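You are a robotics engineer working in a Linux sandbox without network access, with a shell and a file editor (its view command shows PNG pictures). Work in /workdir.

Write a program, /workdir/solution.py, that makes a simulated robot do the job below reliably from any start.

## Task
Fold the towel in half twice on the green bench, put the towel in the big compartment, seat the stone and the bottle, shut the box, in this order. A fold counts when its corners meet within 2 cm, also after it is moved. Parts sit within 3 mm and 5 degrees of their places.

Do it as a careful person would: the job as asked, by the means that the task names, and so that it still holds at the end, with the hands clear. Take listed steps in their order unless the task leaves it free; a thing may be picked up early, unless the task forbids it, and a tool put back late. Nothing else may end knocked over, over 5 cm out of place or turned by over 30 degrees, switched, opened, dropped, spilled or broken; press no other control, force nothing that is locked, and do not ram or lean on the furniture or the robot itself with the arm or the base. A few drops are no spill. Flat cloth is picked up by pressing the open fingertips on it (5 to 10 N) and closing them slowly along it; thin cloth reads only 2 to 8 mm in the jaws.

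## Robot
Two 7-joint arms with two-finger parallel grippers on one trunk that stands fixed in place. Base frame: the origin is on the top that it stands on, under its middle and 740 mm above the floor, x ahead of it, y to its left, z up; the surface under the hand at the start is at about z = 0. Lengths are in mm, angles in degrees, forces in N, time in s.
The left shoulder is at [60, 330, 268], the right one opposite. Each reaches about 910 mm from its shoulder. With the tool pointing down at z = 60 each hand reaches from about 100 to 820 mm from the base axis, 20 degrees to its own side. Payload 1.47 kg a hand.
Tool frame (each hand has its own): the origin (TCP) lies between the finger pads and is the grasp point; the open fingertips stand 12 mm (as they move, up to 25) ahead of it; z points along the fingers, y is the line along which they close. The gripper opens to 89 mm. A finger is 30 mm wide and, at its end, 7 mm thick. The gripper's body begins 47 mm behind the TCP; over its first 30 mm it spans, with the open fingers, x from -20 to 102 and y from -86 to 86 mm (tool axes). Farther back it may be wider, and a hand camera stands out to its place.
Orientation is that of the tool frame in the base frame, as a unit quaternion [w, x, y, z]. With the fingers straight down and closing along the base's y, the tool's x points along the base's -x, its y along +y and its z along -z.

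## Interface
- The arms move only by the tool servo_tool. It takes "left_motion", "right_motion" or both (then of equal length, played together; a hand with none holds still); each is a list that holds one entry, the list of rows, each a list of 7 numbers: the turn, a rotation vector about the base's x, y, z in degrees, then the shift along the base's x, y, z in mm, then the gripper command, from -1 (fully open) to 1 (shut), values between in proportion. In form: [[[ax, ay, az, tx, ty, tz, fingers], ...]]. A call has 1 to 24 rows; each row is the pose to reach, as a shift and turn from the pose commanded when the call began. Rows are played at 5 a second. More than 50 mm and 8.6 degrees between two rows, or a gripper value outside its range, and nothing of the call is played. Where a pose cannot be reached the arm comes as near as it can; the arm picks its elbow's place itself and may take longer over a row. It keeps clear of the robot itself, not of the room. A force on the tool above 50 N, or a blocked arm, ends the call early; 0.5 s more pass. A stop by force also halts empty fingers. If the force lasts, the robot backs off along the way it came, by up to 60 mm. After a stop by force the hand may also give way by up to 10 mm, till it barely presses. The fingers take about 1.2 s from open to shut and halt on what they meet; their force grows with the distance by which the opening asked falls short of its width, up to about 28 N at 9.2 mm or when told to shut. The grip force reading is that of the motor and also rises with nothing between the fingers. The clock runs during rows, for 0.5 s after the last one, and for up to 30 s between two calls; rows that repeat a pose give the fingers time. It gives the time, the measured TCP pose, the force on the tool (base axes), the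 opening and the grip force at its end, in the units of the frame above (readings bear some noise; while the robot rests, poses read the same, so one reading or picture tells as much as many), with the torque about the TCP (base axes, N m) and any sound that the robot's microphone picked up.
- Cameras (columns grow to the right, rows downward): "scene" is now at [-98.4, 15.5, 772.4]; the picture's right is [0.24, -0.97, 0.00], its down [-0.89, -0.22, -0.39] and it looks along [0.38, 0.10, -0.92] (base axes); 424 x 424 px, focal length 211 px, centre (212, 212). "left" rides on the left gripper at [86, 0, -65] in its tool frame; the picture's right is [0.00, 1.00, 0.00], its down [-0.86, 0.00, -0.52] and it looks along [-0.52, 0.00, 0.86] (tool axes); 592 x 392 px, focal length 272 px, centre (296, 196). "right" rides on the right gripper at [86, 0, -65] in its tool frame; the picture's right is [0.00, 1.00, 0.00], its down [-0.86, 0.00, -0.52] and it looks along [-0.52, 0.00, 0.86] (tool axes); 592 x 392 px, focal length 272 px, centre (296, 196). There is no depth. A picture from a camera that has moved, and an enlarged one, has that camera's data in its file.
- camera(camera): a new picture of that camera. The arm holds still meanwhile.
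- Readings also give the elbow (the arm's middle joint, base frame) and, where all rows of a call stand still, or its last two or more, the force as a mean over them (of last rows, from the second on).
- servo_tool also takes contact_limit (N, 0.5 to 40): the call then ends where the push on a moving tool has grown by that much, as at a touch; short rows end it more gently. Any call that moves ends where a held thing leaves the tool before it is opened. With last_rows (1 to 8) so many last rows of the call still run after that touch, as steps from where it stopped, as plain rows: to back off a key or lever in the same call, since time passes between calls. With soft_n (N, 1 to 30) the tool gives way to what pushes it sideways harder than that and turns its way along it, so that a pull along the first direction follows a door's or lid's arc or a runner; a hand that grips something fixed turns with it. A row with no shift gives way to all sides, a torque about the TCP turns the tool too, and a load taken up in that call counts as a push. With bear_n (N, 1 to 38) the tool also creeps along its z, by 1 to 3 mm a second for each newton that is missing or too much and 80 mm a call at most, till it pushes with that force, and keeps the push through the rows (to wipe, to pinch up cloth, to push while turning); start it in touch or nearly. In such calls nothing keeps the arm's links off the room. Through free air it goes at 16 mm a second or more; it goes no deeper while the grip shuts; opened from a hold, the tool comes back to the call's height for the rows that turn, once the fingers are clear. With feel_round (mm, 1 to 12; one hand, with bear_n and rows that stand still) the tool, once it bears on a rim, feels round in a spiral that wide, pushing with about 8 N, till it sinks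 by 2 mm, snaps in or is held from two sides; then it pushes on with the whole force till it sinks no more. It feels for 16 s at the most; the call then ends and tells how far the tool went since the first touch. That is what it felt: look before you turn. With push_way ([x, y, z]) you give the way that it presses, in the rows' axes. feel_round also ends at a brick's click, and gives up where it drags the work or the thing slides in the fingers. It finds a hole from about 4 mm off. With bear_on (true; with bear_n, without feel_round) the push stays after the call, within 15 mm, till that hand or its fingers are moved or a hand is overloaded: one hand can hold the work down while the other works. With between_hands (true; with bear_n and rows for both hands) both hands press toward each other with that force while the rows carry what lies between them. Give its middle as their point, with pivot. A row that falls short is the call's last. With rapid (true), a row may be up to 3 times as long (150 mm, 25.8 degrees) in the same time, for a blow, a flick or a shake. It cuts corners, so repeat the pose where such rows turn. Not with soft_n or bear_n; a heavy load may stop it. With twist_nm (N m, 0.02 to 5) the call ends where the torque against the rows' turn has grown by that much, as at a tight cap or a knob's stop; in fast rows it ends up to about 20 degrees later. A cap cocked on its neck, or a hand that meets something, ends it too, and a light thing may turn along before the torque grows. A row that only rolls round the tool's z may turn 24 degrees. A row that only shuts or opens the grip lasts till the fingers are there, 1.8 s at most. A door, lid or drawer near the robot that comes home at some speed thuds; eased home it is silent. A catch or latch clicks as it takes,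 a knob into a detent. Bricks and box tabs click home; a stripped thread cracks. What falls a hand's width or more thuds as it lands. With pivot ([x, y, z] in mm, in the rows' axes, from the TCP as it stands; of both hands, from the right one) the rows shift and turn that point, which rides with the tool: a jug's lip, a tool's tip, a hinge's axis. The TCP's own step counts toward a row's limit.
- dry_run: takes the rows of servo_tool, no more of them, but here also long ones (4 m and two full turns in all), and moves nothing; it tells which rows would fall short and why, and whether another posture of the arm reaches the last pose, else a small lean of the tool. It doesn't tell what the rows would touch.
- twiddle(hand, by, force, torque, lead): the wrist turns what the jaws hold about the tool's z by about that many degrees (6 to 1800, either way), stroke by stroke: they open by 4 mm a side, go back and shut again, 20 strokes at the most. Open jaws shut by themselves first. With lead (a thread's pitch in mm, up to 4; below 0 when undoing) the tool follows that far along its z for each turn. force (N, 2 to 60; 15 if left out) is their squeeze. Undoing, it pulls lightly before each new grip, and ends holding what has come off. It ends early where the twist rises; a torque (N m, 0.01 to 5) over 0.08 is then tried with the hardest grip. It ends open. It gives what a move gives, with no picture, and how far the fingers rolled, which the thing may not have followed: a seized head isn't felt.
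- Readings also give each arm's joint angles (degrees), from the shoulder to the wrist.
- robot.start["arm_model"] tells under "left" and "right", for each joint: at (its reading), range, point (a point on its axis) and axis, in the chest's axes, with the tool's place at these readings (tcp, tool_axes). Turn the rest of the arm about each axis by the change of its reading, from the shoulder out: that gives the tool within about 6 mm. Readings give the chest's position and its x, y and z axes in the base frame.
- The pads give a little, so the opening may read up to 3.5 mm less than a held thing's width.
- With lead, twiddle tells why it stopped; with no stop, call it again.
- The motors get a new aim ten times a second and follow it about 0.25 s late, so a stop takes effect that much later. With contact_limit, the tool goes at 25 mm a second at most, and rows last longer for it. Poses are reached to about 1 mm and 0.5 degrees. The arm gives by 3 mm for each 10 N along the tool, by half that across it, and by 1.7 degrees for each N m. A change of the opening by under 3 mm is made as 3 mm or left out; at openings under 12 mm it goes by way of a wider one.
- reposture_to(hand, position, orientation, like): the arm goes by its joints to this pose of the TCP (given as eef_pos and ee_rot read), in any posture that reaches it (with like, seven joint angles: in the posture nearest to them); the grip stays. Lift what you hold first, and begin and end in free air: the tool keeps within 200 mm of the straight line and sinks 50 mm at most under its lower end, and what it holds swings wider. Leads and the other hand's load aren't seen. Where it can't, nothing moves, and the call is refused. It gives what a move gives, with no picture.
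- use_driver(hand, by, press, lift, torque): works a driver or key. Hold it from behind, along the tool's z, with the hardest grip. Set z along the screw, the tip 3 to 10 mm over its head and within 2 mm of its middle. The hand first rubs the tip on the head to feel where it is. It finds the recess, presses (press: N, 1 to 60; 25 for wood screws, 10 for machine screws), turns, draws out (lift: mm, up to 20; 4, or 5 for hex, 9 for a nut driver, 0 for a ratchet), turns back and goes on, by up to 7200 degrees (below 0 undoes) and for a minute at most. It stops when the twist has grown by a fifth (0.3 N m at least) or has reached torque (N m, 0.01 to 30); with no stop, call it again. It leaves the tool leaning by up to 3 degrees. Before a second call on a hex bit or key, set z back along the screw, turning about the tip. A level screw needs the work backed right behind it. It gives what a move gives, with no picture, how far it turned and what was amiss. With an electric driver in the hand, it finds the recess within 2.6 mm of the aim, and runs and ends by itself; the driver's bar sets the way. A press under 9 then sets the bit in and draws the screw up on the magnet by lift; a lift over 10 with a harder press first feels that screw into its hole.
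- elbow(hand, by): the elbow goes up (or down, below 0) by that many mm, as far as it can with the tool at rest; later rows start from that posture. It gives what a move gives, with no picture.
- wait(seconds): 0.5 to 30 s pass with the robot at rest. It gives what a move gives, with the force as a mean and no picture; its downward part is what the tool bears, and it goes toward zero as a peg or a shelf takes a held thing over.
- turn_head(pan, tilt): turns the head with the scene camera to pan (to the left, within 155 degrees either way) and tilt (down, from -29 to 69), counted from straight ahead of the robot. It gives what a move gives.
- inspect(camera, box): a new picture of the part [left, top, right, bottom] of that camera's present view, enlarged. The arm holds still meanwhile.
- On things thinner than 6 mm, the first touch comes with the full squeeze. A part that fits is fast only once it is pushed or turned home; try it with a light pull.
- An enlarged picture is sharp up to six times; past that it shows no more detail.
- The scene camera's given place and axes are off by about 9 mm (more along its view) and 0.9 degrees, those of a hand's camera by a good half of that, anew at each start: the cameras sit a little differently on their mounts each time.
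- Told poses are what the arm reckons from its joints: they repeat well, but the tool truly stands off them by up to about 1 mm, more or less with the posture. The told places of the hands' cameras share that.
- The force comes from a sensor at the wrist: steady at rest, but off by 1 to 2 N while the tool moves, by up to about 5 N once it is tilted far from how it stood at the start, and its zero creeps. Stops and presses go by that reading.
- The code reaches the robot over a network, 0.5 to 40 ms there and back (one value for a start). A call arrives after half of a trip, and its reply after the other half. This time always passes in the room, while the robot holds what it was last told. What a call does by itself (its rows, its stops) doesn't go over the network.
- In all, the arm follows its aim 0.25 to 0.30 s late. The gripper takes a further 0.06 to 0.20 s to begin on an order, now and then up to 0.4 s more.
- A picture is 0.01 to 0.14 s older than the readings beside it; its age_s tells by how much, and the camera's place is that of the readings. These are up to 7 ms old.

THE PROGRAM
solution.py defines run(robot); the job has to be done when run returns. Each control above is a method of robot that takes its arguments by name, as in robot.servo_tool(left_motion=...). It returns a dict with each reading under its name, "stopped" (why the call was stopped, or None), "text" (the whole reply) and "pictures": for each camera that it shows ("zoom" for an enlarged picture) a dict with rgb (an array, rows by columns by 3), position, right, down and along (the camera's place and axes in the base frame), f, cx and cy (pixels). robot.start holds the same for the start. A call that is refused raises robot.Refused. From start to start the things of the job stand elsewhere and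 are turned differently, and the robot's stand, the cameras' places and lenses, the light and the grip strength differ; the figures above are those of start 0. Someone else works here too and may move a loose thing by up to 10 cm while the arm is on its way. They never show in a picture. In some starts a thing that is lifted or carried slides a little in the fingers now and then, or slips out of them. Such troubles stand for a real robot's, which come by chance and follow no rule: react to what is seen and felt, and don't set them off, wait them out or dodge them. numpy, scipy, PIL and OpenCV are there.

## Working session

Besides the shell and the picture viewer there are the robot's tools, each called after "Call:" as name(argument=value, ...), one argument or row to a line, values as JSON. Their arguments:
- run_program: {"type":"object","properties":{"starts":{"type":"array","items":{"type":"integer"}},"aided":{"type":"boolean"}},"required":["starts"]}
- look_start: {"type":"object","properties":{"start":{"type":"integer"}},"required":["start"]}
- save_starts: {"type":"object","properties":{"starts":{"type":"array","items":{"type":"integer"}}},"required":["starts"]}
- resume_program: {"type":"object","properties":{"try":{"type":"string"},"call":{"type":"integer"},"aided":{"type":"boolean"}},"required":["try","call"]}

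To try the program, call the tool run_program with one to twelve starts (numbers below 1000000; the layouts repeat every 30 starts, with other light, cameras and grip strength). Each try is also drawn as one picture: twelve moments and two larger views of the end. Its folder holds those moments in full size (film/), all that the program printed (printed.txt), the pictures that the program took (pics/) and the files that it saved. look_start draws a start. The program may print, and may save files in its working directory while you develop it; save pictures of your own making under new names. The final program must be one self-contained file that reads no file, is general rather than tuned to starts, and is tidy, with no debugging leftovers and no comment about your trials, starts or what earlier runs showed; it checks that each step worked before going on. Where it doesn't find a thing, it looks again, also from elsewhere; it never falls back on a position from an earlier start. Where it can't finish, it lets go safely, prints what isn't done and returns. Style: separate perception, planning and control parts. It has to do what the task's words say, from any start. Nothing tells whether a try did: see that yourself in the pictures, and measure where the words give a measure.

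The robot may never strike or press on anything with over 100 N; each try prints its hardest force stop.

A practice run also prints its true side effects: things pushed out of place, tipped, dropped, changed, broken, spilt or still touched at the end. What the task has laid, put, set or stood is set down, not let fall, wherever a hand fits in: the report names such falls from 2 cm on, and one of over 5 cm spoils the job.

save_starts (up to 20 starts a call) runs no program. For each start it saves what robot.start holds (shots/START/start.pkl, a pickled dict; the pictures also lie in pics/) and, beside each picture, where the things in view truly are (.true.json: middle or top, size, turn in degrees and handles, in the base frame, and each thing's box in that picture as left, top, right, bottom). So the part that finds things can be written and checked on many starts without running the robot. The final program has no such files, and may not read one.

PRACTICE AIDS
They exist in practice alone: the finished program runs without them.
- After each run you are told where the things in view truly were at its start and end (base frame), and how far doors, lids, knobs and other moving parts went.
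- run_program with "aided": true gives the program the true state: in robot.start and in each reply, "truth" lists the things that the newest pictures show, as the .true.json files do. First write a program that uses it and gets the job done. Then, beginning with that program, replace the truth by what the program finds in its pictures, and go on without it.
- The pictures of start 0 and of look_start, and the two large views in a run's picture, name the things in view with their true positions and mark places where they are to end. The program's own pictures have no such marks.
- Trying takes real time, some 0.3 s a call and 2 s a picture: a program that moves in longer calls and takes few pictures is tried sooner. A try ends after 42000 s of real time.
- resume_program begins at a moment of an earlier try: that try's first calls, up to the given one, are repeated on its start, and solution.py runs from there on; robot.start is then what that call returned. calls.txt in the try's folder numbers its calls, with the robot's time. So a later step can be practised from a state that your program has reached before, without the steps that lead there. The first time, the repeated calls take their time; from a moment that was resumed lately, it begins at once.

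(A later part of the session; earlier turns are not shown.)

```bash
cd /workdir && cat dev/cloth.py dev/tail.py dev/logs.sh dev/views.py dev/ed.py dev/build.py; cut -c1-260 runs/039_start19/log.txt; echo; cut -c1-260 runs/039_start4/log.txt
```

```text
def tw(tag):
    t = _S['truth'].get('towel')
    if t:
        K = np.array(t['own_corners']); D = norm(K[:, None] - K)
        note('TOWEL', tag, 'open', t['lies_open'], 'top', t['top_z'], K.astype(int).tolist(), 'dist', np.sort(D[np.triu_indices(4, 1)]).round().astype(int).tolist())
trace(Folder, '_choose'); trace(Folder, '_course_for_span'); trace(globals(), 'plan_parking')
def run(robot):
    place = _S['place'] = Workplace(Spy(robot)); hist = []
    try:
        place.survey(); note('bench', place.bench, place.wall, brief(list(place.things.values())))
        packer = _S['packer'] = Packer(place); folder = Folder(place, packer)
        near = stroke = None
        for k in range(7):
            try:
                towel = place.find_towel(near); tw('seen'); near = towel.prism.centre
                pickle.dump(dict(bench=vars(place.bench), wall=place.wall, things={n: vars(t.pose) for n, t in place.things.items()}, mounts=place.eyes.mounts, stroke=stroke and (vars(stroke), station)), open(f"s{_S['calls']:03d}.pkl", 'wb'))
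                holds = stroke and stroke.kind != 'spread' and folded_holds(towel, stroke, station) or unfolding_holds(towel)
                stroke, station = folder.make(holds); hist.append(stroke.kind); near = placed(station, stroke.sheet.centre[0])[:2]
                if stroke.kind == 'stow':
                    place.look_at(at_height(station[:2], 20.), 300.); tw('stowed'); break
            except Trouble as e: hist.append(str(e)[:30]); near = None
        print('DONE', hist)
    except Exception: note(traceback.format_exc()); print(traceback.format_exc()[-300:], hist)
import sys, time, pickle, traceback, functools
np.set_printoptions(precision=1, suppress=True, linewidth=220)
_S = dict(t0=time.time(), truth={}, n=0, place=None, calls=0)
def note(*a):
    p = _S['place']
    with open('log.txt', 'a') as f: print(f"[{_S['calls']} {p.arms.reply['time'] if p else 0:.0f}s]", *[round(float(x), 2) if isinstance(x, (float, np.floating)) else x for x in a], file=f)
class Spy:
    def __init__(s, r): s.r = r; s.start = r.start; s.Refused = r.Refused
    def __getattr__(s, k):
        def call(**kw):
            _S['calls'] += 1
            out = getattr(s.r, k)(**kw)
            for t in out.get('truth') or []: _S['truth'][t['name']] = t
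            if out['stopped'] and 'as much as' not in out['stopped']: note('STOP', k, out['stopped'])
            for l in out['text'].split('\n'):
                if 'sound' in l or 'thud' in l or 'heard' in l: note('SOUND', l)
            if k in ('camera', 'inspect'):
                p = _S['place']; pic = list(out['pictures'].values())[0]; m = p.eyes.mounts[kw['camera']]
                pickle.dump(dict(pic=pic, cam=kw['camera'], mount=np.median(m, 0) if m else np.zeros(6), truth=out.get('truth'), tool={h: (p.arms.pose(h).point, p.arms.pose(h).axes, p.arms.width(h)) for h in HANDS}), open(f"v{_S['calls']:03d}.pkl", 'wb'))
                pk = _S.get('packer')
                if pk and pk.name and out.get('truth'):
                    t = [t for t in out['truth'] if t['name'] == NAMES[pk.name]]
                    if t:
                        t = t[0]; c = pk.held.pose.outward([0, 0, t['size'][2] / 2])
                        note('INHAND', pk.name, (np.array(t['centre']) - c) @ p.arms.pose(pk.hand).axes, 'yaw', 0 if pk.name == 'bottle' else wrap(t['yaw'] - pk.held.yaw, 180), 'tilt', t['tilt'], 'w', p.arms.width(pk.hand))
            return out
        return call
NAMES = {'box': 'cleaning kit box', 'lid': 'kit box lid', 'stone': 'oilstone', 'bottle': 'dropper bottle'}
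def brief(x):
    if isinstance(x, Thing): return f"{x.name}@{x.pose.point} {x.yaw:.1f}{'' if x.upright else ' lying'}"
    if isinstance(x, Carry): return f"carry {x.hand} to {x.goal.point} worth {x.worth:.0f}"
    if isinstance(x, (tuple, list)): return '(' + ','.join(brief(y) for y in x) + ')'
    if isinstance(x, (float, np.floating)): return f'{x:.2f}'
    if isinstance(x, (str, int, bool, np.bool_, np.ndarray)) or x is None: return str(x)
    return '.'
def trace(owner, name):
    f = owner[name] if isinstance(owner, dict) else getattr(owner, name)
    @functools.wraps(f)
    def g(*a, **k):
        t = time.process_time(); out = f(*a, **k); note(name, *[x for x in a if isinstance(x, str)], '->', brief(out), f'cpu {time.process_time()-t:.1f}'); return out
    owner.__setitem__(name, g) if isinstance(owner, dict) else setattr(owner, name, g)
def _init(s, *a):
    Exception.__init__(s, *a); note('TROUBLE', *a); _S.setdefault('troubles', []).append(str(a[0])[:60])
Trouble.__init__ = _init
#!/bin/bash
# logs.sh PATTERN [RUN]
cd /workdir; r=${2:-$(ls -d runs/*_start* | tail -1 | cut -c6-8)}
for d in $(ls -dv runs/${r}_start*); do echo "== ${d#runs/}"; grep -E "$1" $d/log.txt | cut -c1-${W:-200}; done
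from truth import *
import pickle,glob,sys,os
np.set_printoptions(precision=2,suppress=True,linewidth=200)
def load(f):
    d=pickle.load(open(f,'rb')); v=View(d['pic'],d['mount']); v.d=d
    v.truth={t['name']:t for t in d['truth'] or []}
    v.tool={h:Pose(np.array(p),np.array(a)) for h,(p,a,w) in d['tool'].items()}; v.width={h:w for h,(p,a,w) in d['tool'].items()}
    v.cam=d['cam']; v.file=f
    return v
def run_views(r):
    return [load(f) for f in sorted(glob.glob(f'/workdir/runs/{r}/v*.pkl'))]
def true_thing(v,n):
    t=v.truth.get(NAMES[n])
    return t and Thing(n,standing(t['centre'],t['yaw'],t['centre'][2]-t['size'][2]/2))
def save(ims,cols=3,out='/workdir/dev/m.png'):
    h=max(i.shape[0] for i in ims); w=max(i.shape[1] for i in ims)
    ims=[np.pad(i,((0,h-i.shape[0]),(0,w-i.shape[1]),(0,0))) for i in ims]
    while len(ims)%cols: ims.append(np.zeros_like(ims[0]))
    cv2.imwrite(out,np.vstack([np.hstack(ims[i:i+cols]) for i in range(0,len(ims),cols)])[...,::-1])
def sub(path, old, new):
    path='/workdir/src/'+path if '/' not in path else path
    s=open(path).read(); assert s.count(old)==1, (path, old[:60], s.count(old)); open(path,'w').write(s.replace(old,new))
def between(path, start, end, new):
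    path='/workdir/src/'+path if '/' not in path else path
    s=open(path).read(); assert s.count(start)==1,(path,start,s.count(start)); i=s.index(start); j=s.index(end,i+1) if end else len(s)
    open(path,'w').write(s[:i]+new+s[j:])
import glob,sys
src=''.join(open(f).read() for f in sorted(glob.glob('/workdir/src/[a-z]_*.py')))
open('/workdir/dev/lib.py','w').write(src)
if len(sys.argv)>1:
    extra='' if sys.argv[1]=='final' else ''.join('\n\n'+open(f).read() for f in sys.argv[1:])
    open('/workdir/solution.py','w').write(src+extra)
[32 48s] bench Rect(centre=array([ 319.3, -167.7]), yaw=93.42907309532166, size=(1213.4820556640625, 706.5308227539062), height=0.0, rim=0.0) (array([ 671.9, -146.6]), array([-1. , -0.1])) (lid@[257.3 200.4   0. ] 175.8,stone@[ 40.5 210.2   0. ] 169.7,bottle@[
[36 55s] TOWEL seen open 0.3 top 54.0 [[273, -173, 1], [237, -217, 13], [243, -240, 10], [372, -79, 1]] dist [24, 58, 74, 137, 193, 207]
[38 86s] plan_parking -> carry right to [ 496.4 -591.2    0. ] worth 93 cpu 0.7
[46 100s] INHAND bottle [-0.3 -0.  -0.5] yaw 0 tilt 0 w 27.7
[49 106s] INHAND bottle [-0.4  0.1 -0.2] yaw 0 tilt 0 w 27.7
[50 106s] STOP servo_tool stopped in row 3 (right hand): the held thing left the tool; the commanded pose is now the measured one
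[50 107s] TROUBLE stopped in row 3 (right hand): the held thing left the tool; the commanded pose is now the measured one
[52 109s] _choose -> (.,((right,[ 32.6  -7.8   0.  147.    0.   40.7 106.3]))) cpu 39.3
[52 109s] COURSE Stroke(kind='spread', offsets=(0.0,), width=150.0, length=325.0) (Jaw(hand='right', side=1, lean=0.0),) 81.53 [[372.0, -130.0, -164.0]] [ 352. -264.  135.]
[59 127s] bitten [(2.5, 27.9)]
[71 158s] TOWEL seen open 0.46 top 45.0 [[230, -76, 1], [110, -39, 3], [271, -159, 1], [393, -259, 1]] dist [93, 126, 158, 201, 245, 358]
[71 158s] _choose -> (.,((right,[ 16.7 -18.6   0.  156.7   6.3  43.5  66.5]),(left,[-67.2  10.1  -0.  126.6   2.6  39.1 156.7]))) cpu 42.0
[71 158s] COURSE Stroke(kind='spread', offsets=(97.5, -47.5), width=295.0, length=325.0) (Jaw(hand='right', side=1, lean=4.565217391304348), Jaw(hand='left', side=-1, lean=4.565217391304348)) 67.93 [[354.0, -227.0, -144.0], [255.0, -120.0, -136.0]] [308.  22. 
[82 216s] bitten [(2.9, 9.0), (2.5, 27.9)]
[84 222s] taut [array([-2. ,  0.2, -0.3]), array([ 2. , -0.6,  0. ])]
[85 222s] span 152.04
[86 224s] _course_for_span -> . cpu 0.3
[96 243s] TOWEL seen open 0.87 top 30.0 [[236, -7, 1], [185, -245, 3], [466, -251, 1], [444, 50, 1]] dist [216, 243, 281, 302, 335, 393]
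[96 243s] _choose -> (.,((left,[-72.7  31.1  -0.   94.3   0.   54.6 121.5]),(right,[ 13.2   2.9   0.  132.    3.   60.9   7.7]))) cpu 10.5
[96 243s] COURSE Stroke(kind='halve', offsets=(102.5, -102.5), width=305.0, length=240.0) (Jaw(hand='left', side=1, lean=0.0), Jaw(hand='right', side=-1, lean=16.0)) 29.93 [[238.0, -239.0, 76.0], [412.0, -237.0, 94.0]] [ 242. -220.   60.]
[106 280s] bitten [(2.5, 10.2), (2.5, 9.5)]
[108 285s] taut [array([ 2.5, -1.8,  0.1]), array([-3.1,  1.6, -0.4])]
[109 286s] span 201.51
[109 286s] _course_for_span -> . cpu 0.0
[112 290s] resting [Corner(index=np.int64(833), point=array([ 108.3, -148.8]), inward=np.float64(17.033755865498957), merit=np.float64(0.9612143645317662)), Corner(index=np.int64(1), point=array([ 362.7, -300.2]), inward=np.float64(98.10443703804772), merit=np
[121 304s] TOWEL seen open 0.5 top 19.0 [[109, -146, 2], [106, -157, 1], [349, -317, 8], [354, -312, 1]] dist [10, 11, 291, 292, 295, 296]
[121 304s] folded? [2.4 5.1] 0.97
[121 304s] _choose -> (.,((right,[  5.8 -26.8   0.  165.6  16.3  34.5 117.2]),(left,[-50.   36.1  -0.   87.1 -14.2  54.4 -97.6]))) cpu 0.9
[121 304s] COURSE Stroke(kind='quarter', offsets=(28.25, -59.75), width=152.5, length=240.0) (Jaw(hand='right', side=1, lean=12.0), Jaw(hand='left', side=-1, lean=12.0)) 12.97 [[364.0, -273.0, 146.0], [419.0, -204.0, 146.0]] [ 418. -286.  135.]
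[130 328s] bitten [(3.2, 27.7), (3.2, 3.6)]
[134 336s] resting [Corner(index=np.int64(8), point=array([ 349. , -345.8]), inward=np.float64(108.36299034367508), merit=np.float64(0.14585439827791136)), Corner(index=np.int64(103), point=array([ 421.7, -287. ]), inward=np.float64(161.43973356859772), merit=
[143 355s] TOWEL seen open 0.28 top 24.0 [[342, -348, 1], [336, -333, 5], [372, -338, 19], [366, -331, 5]] dist [17, 17, 30, 30, 36, 39]
[143 355s] folded? [ 5.7 19.7] 0.96
[143 355s] _choose -> (.,((right,[  1.8 -23.1   0.  160.9   0.   42.2  -3.5]))) cpu 0.3
[143 355s] COURSE Stroke(kind='stow', offsets=(0.0,), width=152.5, length=240.0) (Jaw(hand='right', side=-1, lean=0.0),) 4.55 [[357.0, -321.0, 95.0]] [ 224.5 -575.9   46.6]
[150 368s] bitten [(3.6, 28.3)]
[158 384s] TOWEL stowed open 0.3 top 75.0 [[156, -624, 7], [201, -452, 15], [156, -641, 17], [173, -636, 14]] dist [18, 20, 22, 178, 186, 194]

[33 50s] bench Rect(centre=array([ 170.3, -144.8]), yaw=93.6351010799408, size=(1203.22607421875, 702.7566528320312), height=0.0, rim=0.0) (array([-180.4, -167. ]), array([1. , 0.1])) (stone@[ 437.2 -211.3    0. ] 27.3,box@[296.2 155.6   0. ] -132.3,lid@[ 256.
[38 59s] TOWEL seen open 0.26 top 61.0 [[274, -101, 1], [311, -44, 6], [302, -35, 6], [199, -192, 1]] dist [13, 68, 72, 118, 186, 188]
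[42 90s] plan_parking -> carry right to [ -17.4 -621.7    0. ] worth 94 cpu 0.7
[50 100s] INHAND stone [-0.4 -0.2 -0.5] yaw 0.04 tilt 0 w 24.8
[54 108s] INHAND stone [-0.3 -0.5  0. ] yaw 0.07 tilt 0 w 24.8
[62 120s] plan_parking -> carry right to [ -57.3 -520.9    0. ] worth 61 cpu 0.4
[70 133s] INHAND bottle [-0.4 -0.1 -0.4] yaw 0 tilt 0 w 28.1
[74 138s] INHAND bottle [ 0.2 -0.1 -0.2] yaw 0 tilt 0 w 28.1
[79 146s] _choose -> (.,((left,[-69.6  18.   -0.  114.4   0.   47.6  92.5]))) cpu 26.0
[79 146s] COURSE Stroke(kind='spread', offsets=(0.0,), width=150.0, length=325.0) (Jaw(hand='left', side=1, lean=0.0),) 98.37 [[242.0, -159.0, 108.0]] [ 418. -220.  150.]
[88 169s] bitten [(3.6, 6.1)]
[103 199s] TOWEL seen open 0.49 top 33.0 [[301, -204, 1], [296, 19, 5], [183, -160, 1], [406, -272, 1]] dist [125, 126, 212, 223, 250, 311]
[103 199s] _choose -> (.,((left,[-72.8  11.9  -0.  127.2  18.1  28.5 132.5]),(right,[ 15.2 -20.2   0.  158.6   0.   41.6  29.7]))) cpu 7.0
[103 199s] COURSE Stroke(kind='spread', offsets=(47.5, -97.5), width=295.0, length=325.0) (Jaw(hand='left', side=1, lean=16.0), Jaw(hand='right', side=-1, lean=0.0)) 61.06 [[236.0, -170.0, 50.0], [359.0, -249.0, 75.0]] [ 330. -374.   90.]
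[114 235s] bitten [(2.3, 24.7), (2.9, 7.1)]
[116 241s] taut [array([ 2.4, -0.8,  0.2]), array([-2. ,  0.2, -0.3])]
[117 242s] span 158.29
[118 245s] _course_for_span -> . cpu 0.9
[119 250s] TROUBLE out of reach
[122 253s] TROUBLE no clear way for the right arm
[122 253s] TROUBLE no clear way for the right arm
[122 253s] TROUBLE no clear way for the right arm
[122 253s] TROUBLE no clear way for the right arm
[122 253s] TROUBLE no clear way for the right arm
```

```bash
cd /workdir/dev && cat > show.py <<'E'
from views import *
r=sys.argv[1]; nums=[int(a) for a in sys.argv[2:]]
ims=[]
for n in nums:
    v=load(f'/workdir/runs/{r}/v{n:03d}.pkl'); im=np.ascontiguousarray(v.rgb.astype(np.uint8))
    t=v.truth.get('towel')
    if t:
        for i,k in enumerate(t['own_corners']):
            p=v.project(np.array(k,float))
            if v.holds(p): cv2.circle(im,tuple(int(x) for x in p),3,(0,255,255),1); cv2.putText(im,str(i),(int(p[0])+4,int(p[1])),0,0.4,(255,255,255))
    cv2.putText(im,f'{n} {v.cam}',(5,15),0,0.5,(255,255,0)); ims.append(im)
save(ims,3)
E
ls ../runs/039_start19/v*.pkl ../runs/039_start4/v*.pkl | xargs -n1 basename | tr '\n' ' '; python3 show.py 039_start19 121 133 134 143 148 158; sed -n 112,125p ../runs/039_start4/calls.txt | cut -c1-400
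```

```text
v002.pkl v006.pkl v008.pkl v010.pkl v012.pkl v014.pkl v016.pkl v018.pkl v021.pkl v022.pkl v023.pkl v024.pkl v026.pkl v029.pkl v032.pkl v034.pkl v036.pkl v038.pkl v041.pkl v046.pkl v049.pkl v057.pkl v071.pkl v080.pkl v096.pkl v104.pkl v111.pkl v112.pkl v121.pkl v128.pkl v133.pkl v134.pkl v143.pkl v148.pkl v158.pkl v002.pkl v005.pkl v007.pkl v009.pkl v011.pkl v013.pkl v015.pkl v017.pkl v020.pkl v022.pkl v023.pkl v024.pkl v027.pkl v030.pkl v033.pkl v035.pkl v038.pkl v042.pkl v045.pkl v050.pkl v054.pkl v062.pkl v065.pkl v070.pkl v074.pkl v086.pkl v099.pkl v101.pkl v103.pkl v112.pkl 112 226.0 s camera
113 234.2 s servo_tool
114 235.2 s servo_tool
115 239.2 s servo_tool
116 241.1 s servo_tool
117 241.8 s servo_tool
118 244.6 s servo_tool
119 249.6 s servo_tool
120 251.1 s servo_tool
121 252.3 s servo_tool
122 253.2 s servo_tool
```

View /workdir/dev/m.png

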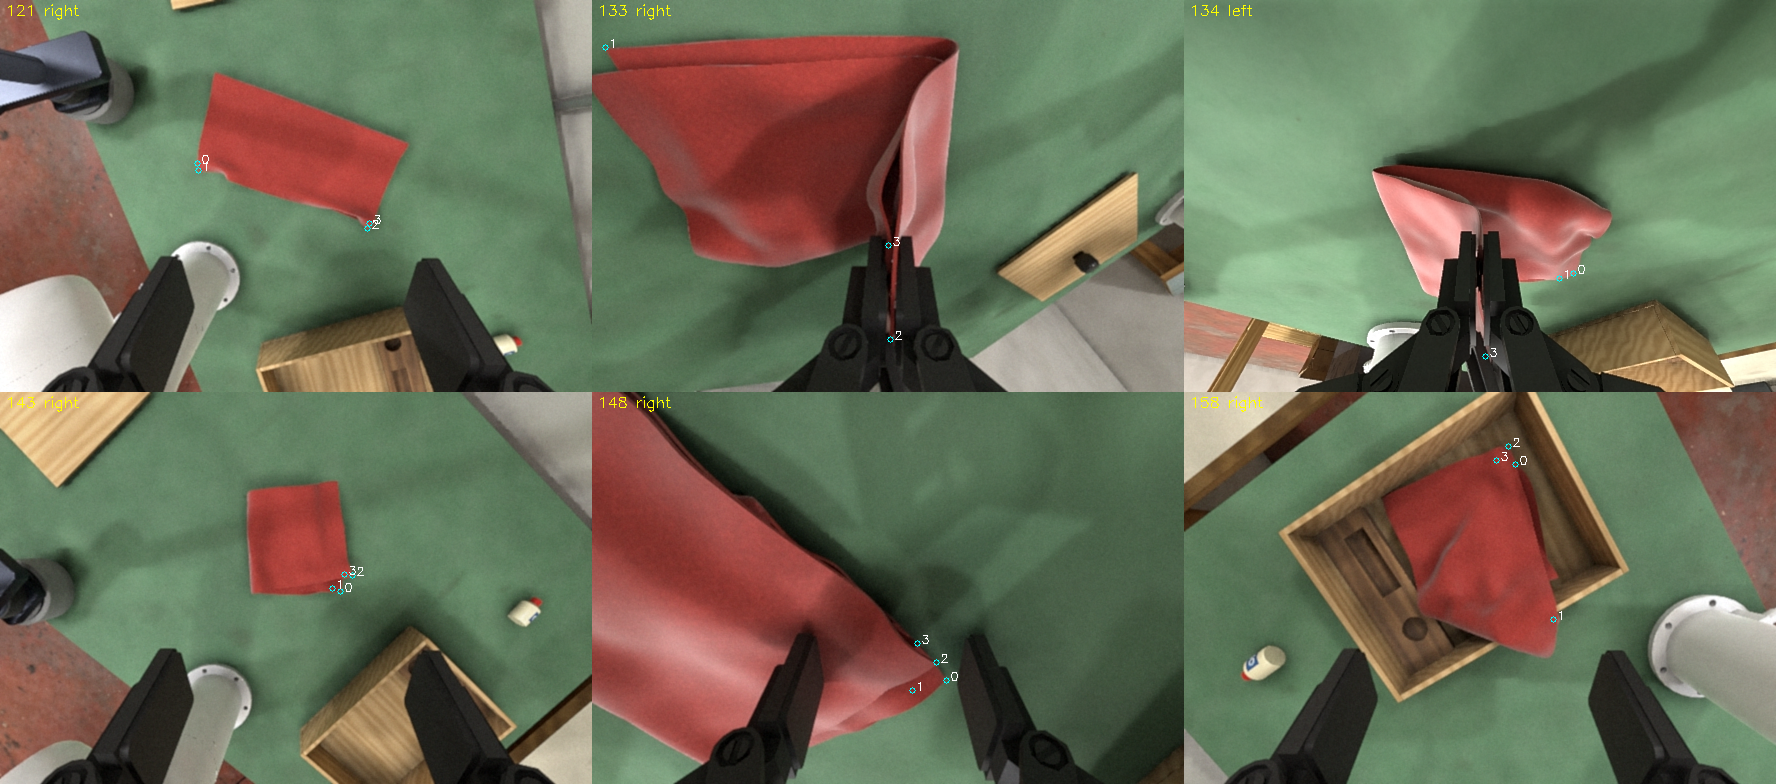

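```bash
cd /workdir && cat src/i_parts.py | head -200; sed -n 1,60p src/g_parts.py; ls runs/039_start19/*.pkl | grep /s; cat dev/truth.py | head -30
```

```text
class Packer:
    """Handles the stone, the bottle and the lid."""

    def __init__(self, place):
        self.place, self.arms, self.eyes = place, place.arms, place.eyes
        self.hand = self.name = self.hold = self.width = self.first_fit = None

    @property
    def held(self):
        return Thing(self.name, self.arms.pose(self.hand).then(self.hold))

    @property
    def holding(self):
        return self.name is not None and -4.0 < self.arms.width(self.hand) - self.width < 3.0

    def _check_grip(self):
        if not self.holding:
            raise Trouble(f"the {self.name} is not in the fingers")

    def _approach(self, name, plan):
        """Takes a hand over a thing till a look from there bears out where it is. Returns the carry."""
        place = self.place
        for _ in range(4):
            before = place.things[name]
            carry = plan(before)
            if carry is None:
                raise Trouble(f"no hand gets at the {name}")
            place.rest(other(carry.hand))
            place.rise(carry.hand)
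            self.arms.grip({carry.hand: min(carry.width + FINGER_ROOM, FULL_OPENING)})
            place.travel(carry.hand, before.pose.then(carry.grip).shifted(HOVER[name] * UP))
            if before.floor > 0:
                return carry
            if not place.recognise(self.eyes.look(carry.hand), before):
                place.measure(name)
            elif norm(place.things[name].centre - before.centre) < 8 and (
                    abs(wrap(place.things[name].yaw - before.yaw)) < 8 or name == "bottle" and before.upright):
                if name == "bottle" and before.upright:
                    place.things[name].pose.axes = before.pose.axes
                return carry
        raise Trouble(f"the {name} is not seen clearly from above")

    def _take(self, name, plan):
        """Takes a thing as `plan(thing)` says and brings it over its goal, which is returned."""
        arms, carry = self.arms, self._approach(name, plan)
        hand, thing = carry.hand, self.place.things[name]
        arms.settle(hand, thing.pose.then(carry.grip).shifted(42.0 * UP))
        arms.shift(hand, -42.0 * UP, step=6.0, contact_limit=6.0)
        if arms.pose(hand).point[2] - thing.pose.then(carry.grip).point[2] > 8.0:
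            raise Trouble(f"the fingers met something beside the {name}")
        self.hand, self.name, self.width = hand, name, carry.width
        self.hold = carry.grip.inverse()
        arms.grip({hand: 0.0})
        self.hold.point[[0, 2]] = arms.pose(hand).inward(thing.pose.point)[[0, 2]]
        self._check_grip()
        self.first_fit = fit_held(self.eyes.look(hand), arms.pose(hand), self.held)
        arms.shift(hand, HOVER[name] * UP, step=20.0)
        self._check_grip()
        self.place.travel(hand, carry.goal.then(carry.grip).shifted(HOVER[name] * UP), self.held)
        return carry.goal

    def _look_at_hold(self):
        """Takes into account how the thing has slid in the fingers. Returns the picture."""
        self._check_grip()
        view, tool = self.eyes.look(self.hand), self.arms.pose(self.hand)
        slide = fit_held(view, tool, self.held, self.first_fit) - self.first_fit
        across_view = np.cross(slide[:3], unit(tool.inward(view.pose.point) - self.hold.point))
        if norm(across_view) > 0.7 or norm(slide[:3]) > 3.0 or norm(slide[3:]) > (0.6 if self.name == "lid" else 2.5):
            note("SLID", slide)
            self.hold = slid(self.hold, slide)
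        return view

    def _height_over(self, goal):
        self._check_grip()
        return self.held.pose.point[2] - goal.point[2]

    def _poise(self, goal, height):
        self.arms.settle(self.hand, goal.then(self.hold.inverse()).shifted(height * UP))

    def _lower(self, goal, beyond=6.0):
        """Brings the thing straight down towards `goal` till it touches."""
        self.arms.shift(self.hand, -(self._height_over(goal) + beyond) * UP, step=3.0, contact_limit=4.0)

    def _aim_at_pocket(self, goal):
        """Looks at the box from where the hand is. Returns the goal, moved as the box is seen to lie, or None."""
        known, view = self.place.things["box"], self._look_at_hold()
        box = known if self.name == "lid" else fit_pocket(view, known, self.held)
        if box is None:
            return None
        note("box again", box.centre - known.centre, box.yaw - known.yaw)
        self.place.things["box"] = box
        return box.pose.then(known.pose.inverse().then(goal))

    def _press_home(self, goal):
        """Feels for the seat if the thing bears on its rim, and presses it all the way down."""
        arms, hand = self.arms, self.hand
        rim = (HULLS["box"][:, 2].max() if self.name == "lid" else INSERT_TOP) - goal.point[2]
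        for pushes_left in (2, 1, 0):
            height = self._height_over(goal)
            note("high", height, arms.force(hand), self.held.pose.point - goal.point)
            if height < (1.0 if pushes_left else 2.5):
                return
            if height > rim + 2.5 or not pushes_left:
                raise Trouble(f"the {self.name} does not go into its place")
            way = {"feel_round": 4.0} if height > rim - 3.0 and pushes_left == 2 else {"soft_n": 1.5}
            arms.play({hand: [arms.aim[hand]] * 8}, bear_n=10.0, push_way=[0.0, 0.0, -1.0], **way)

    def _let_go(self):
        arms, hand, thing = self.arms, self.hand, self.held
        rest = standing if thing.upright or thing.name != "bottle" else lying
        self.place.things[self.name] = Thing(self.name, rest(thing.centre, thing.yaw, max(thing.floor, 0.0) * self.holding))
        self.name = None
        arms.grip({hand: min(arms.width(hand) + 9.0, FULL_OPENING)})
        arms.shift(hand, np.clip(190.0 - arms.aim[hand].point[2], 1.0, HOVER[thing.name]) * UP, step=30.0)

    def _set_down(self, goal):
        self._look_at_hold()
        self._poise(goal, 36.0)
        self._lower(goal, 15.0)
        self._let_go()

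    def free_hand(self):
        """After a mishap: sets down on a free spot what is still held, or else notes where it was lost."""
        place, arms, hand = self.place, self.arms, self.hand
        for _ in range(3):
            if not self.holding:
                break
            try:
                arms.shift(hand, max(HOVER[self.name] + 10 - self.held.floor, 1.0) * UP, step=20.0)
                grip = self.hold.inverse()
                carries = (best_goal(self.name, hand, grip, self.width, goals, costs, place.room)
                           for goals, costs in handy_poses(self.held, place.things["box"], place.room))
                goal = next((carry.goal for carry in carries if carry), place.things[self.name].pose)
                place.travel(hand, goal.then(grip).shifted(HOVER[self.name] * UP), self.held)
                self._set_down(goal)
            except Trouble:
                continue
        if self.holding:
            self._lower(standing(self.held.centre, 0.0))
        if self.name:
            self._let_go()

    def _sits(self, name):
        """Whether a look from above shows the thing in its seat."""
        box = self.place.things["box"]
        seat = Thing(name, seat_poses(name, box)[0])
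        view = self.place.look_at(at_height(box.centre, 40.0))
        if name == "lid":
            lid, support = fit_thing([view], "shut box", (*box.centre, box.yaw))
            return support > 0.8 and looks_right(view, Thing(name, lid.pose.at(seat.floor)))
        if self.place.recognise(view, box):
            seat = Thing(name, seat_poses(name, self.place.things["box"])[0])
        top = HULLS[name][HULLS[name][:, 2] == HULLS[name][:, 2].max()]
        shares = [share_of(view, "stone" if name == "stone" else "towel", seat.pose.outward(top * [part, part, 1])) for part in (0.3, 0.6)]
        return min(shares) > 0.7

    def put_aside(self, name, plan):
        """Moves a thing to the spot that `plan(thing)` finds for it."""
        try:
            self._set_down(self._take(name, plan))
        finally:
            self.free_hand()

    def seat(self, name):
        """One try at taking a thing from where it lies into its place in the box."""
        place = self.place

        def to_seat(thing):
            return plan_seating(thing, place.things["box"], place.room)

        for _ in range(3):
            if to_seat(place.measure(name)):
                break
            self.put_aside(name, lambda thing: plan_relay(thing, place.things["box"], place.room))
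        place.measure("box")
        try:
            goal = self._aim_at_pocket(self._take(name, to_seat))
            if goal is None:
                raise Trouble("the box is not where it was")
            self._poise(goal, 36.0)
            goal = self._aim_at_pocket(goal) or goal
            self._poise(goal, 20.0)
            self._lower(goal)
            self._press_home(goal)
            self._let_go()
        finally:
            self.free_hand()
        if not self._sits(name):
            raise Trouble(f"the {name} is not seen in its place")


# ======================================================================================
# Planning: looking, and moving the rigid things
# ======================================================================================

HOVER = {"stone": 90.0, "bottle": 90.0, "lid": 110.0}
FINGER_ROOM = 26.0


def looking_posture(hand, target, distance, room, joints, avoid=None):
    """The posture nearest to `joints` in which the hand's camera looks at `target`, well away from the point `avoid`."""
    yaws, pitches = np.array(list(itertools.product(range(0, 360, 15), (22, 36, 8, -10)))).T
    axes = tool_axes(yaws, pitches)
    cameras = target - axes @ (distance * unit([-0.34, 0, 0.94]))
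    postures = upright_posture(hand, Pose(cameras - axes @ [86.0, 0, -65.0], axes))
    margins = np.minimum(posture_gap(hand, postures, room, resting_posture(other(hand))) - 15, posture_margin(hand, postures, room) - 4)
    costs = (np.abs(postures - joints) @ [1, 1, 0, 1, 0.5, 0.5, 0.4]) + 6 * np.abs(pitches - 22)
    if avoid is not None:
        costs = costs + 15 * (0.45 * distance - norm(cameras - avoid)).clip(0)
    return postures[np.argmin(np.where(margins > 0, costs, np.inf))] if margins.max() > 0 else None


def grips_of(thing, seating):
    """The ways to hold a thing: poses of the tool in the thing's axes, the widths held and a cost for each."""
    if seating and (thing.floor > 0 or not thing.upright):
        ways = []
    elif not thing.upright:
        ways = [(yaw, pitch, 45 if yaw % 180 else 28) for yaw in range(0, 360, 90) for pitch in range(-60, 61, 15)]
    elif thing.name != "stone":
        pitches = (0, 14, -14, 28, -28, 42, -42)[:5 if seating else 7]
        ways = itertools.product(range(0, 360, 15), pitches, [30 if thing.name == "lid" else 28])
    elif seating:
        ways = itertools.product((0, 180), (0, 8, -8, 16, -16), [25])
    else:
        ways = [(yaw, pitch, 75 if yaw % 180 else 25) for yaw in range(0, 360, 90) for pitch in range(-42, 43, 7)]
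    yaws, pitches, widths = np.array(list(ways), float).reshape(-1, 3).T
    lowest = 17.0 if thing.name == "lid" else 14.0 if seating else 6.0
    tips = (lowest + 14.0 * np.abs(np.sin(np.radians(pitches))))[:, None] * UP
    axes = tool_axes(yaws, pitches)
    grips = Pose(tips - axes[..., 2] * tip_length(widths)[:, None], axes)
    if not thing.upright:
        body = np.outer(widths == 28, [1, 0, 0]) * (8 * axes[:, :1, 2] - 7)
        grips = lying(np.zeros(2), 0).inverse().then(grips.shifted(body))
    return grips, widths, np.abs(pitches) + 0.4 * (widths - 25)


def access(hand, tools, room, opening, hover):
    """How well the hand gets down to each of these poses; positive where it can."""
    opening = np.minimum(opening, FULL_OPENING)
    points = gripper_points(opening)
    margins = [np.minimum(3 * things_gap(tools, points, [*room.prisms.values(), *FEET]), 40.0),
               40 * (things_gap(tools, points, [disc((0, 0), 2000.0)]) - 1.5), -400 * (tools.axes[..., 2, 2] + 0.4)]
    return np.min(margins + [posture_margin(hand, upright_posture(hand, tools.shifted(lift * UP)), room, opening)
                             for lift in (0.0, hover)], axis=0)


def seat_poses(name, box):
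    """The poses in which a thing sits in its place; round and even things have several."""
    yaws = np.arange(0, 360, 15 if name == "bottle" else 180)
runs/039_start19/s036.pkl
runs/039_start19/s071.pkl
runs/039_start19/s096.pkl
runs/039_start19/s121.pkl
runs/039_start19/s143.pkl
from lib import *
import json
def things_of(s):
    th={}
    for c in ['scene','left','right']:
        for t in json.load(open(f'/workdir/shots/{s}/pics/000_{c}.true.json'))['things']: th[t['name']]=t
    return th
def rect_of(t):
    if 'top' in t: return Rect(np.array(t['top'][:2]),t['yaw'],tuple(t['size']))
    return Rect(np.array(t['centre'][:2]),t['yaw'],tuple(t['size'][:2]),t['size'][2])
def which(robot):
    b=[t for t in robot.start['truth'] if t['name']=='green bench'][0]
    return min(range(20),key=lambda s:norm(np.subtract(things_of(s)['green bench']['top'],b['top'])))
NAMES={'box':'cleaning kit box','lid':'kit box lid','stone':'oilstone','bottle':'dropper bottle'}
def draw(v,things,k=1):
    im=cv2.resize(v.rgb.astype(np.uint8),None,fx=k,fy=k,interpolation=cv2.INTER_CUBIC)
    for t in things:
        for hull in [HULLS[t.name]]+([KNOB] if t.name=='lid' else []):
            for a,b in ((v.project(t.pose.outward(silhouette(v,t.pose,hull)))+.5)*k-.5).clip(-9999,9999): cv2.line(im,tuple((a*16).astype(int)),tuple((b*16).astype(int)),(255,255,0),1,cv2.LINE_AA,4)
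    return im
```

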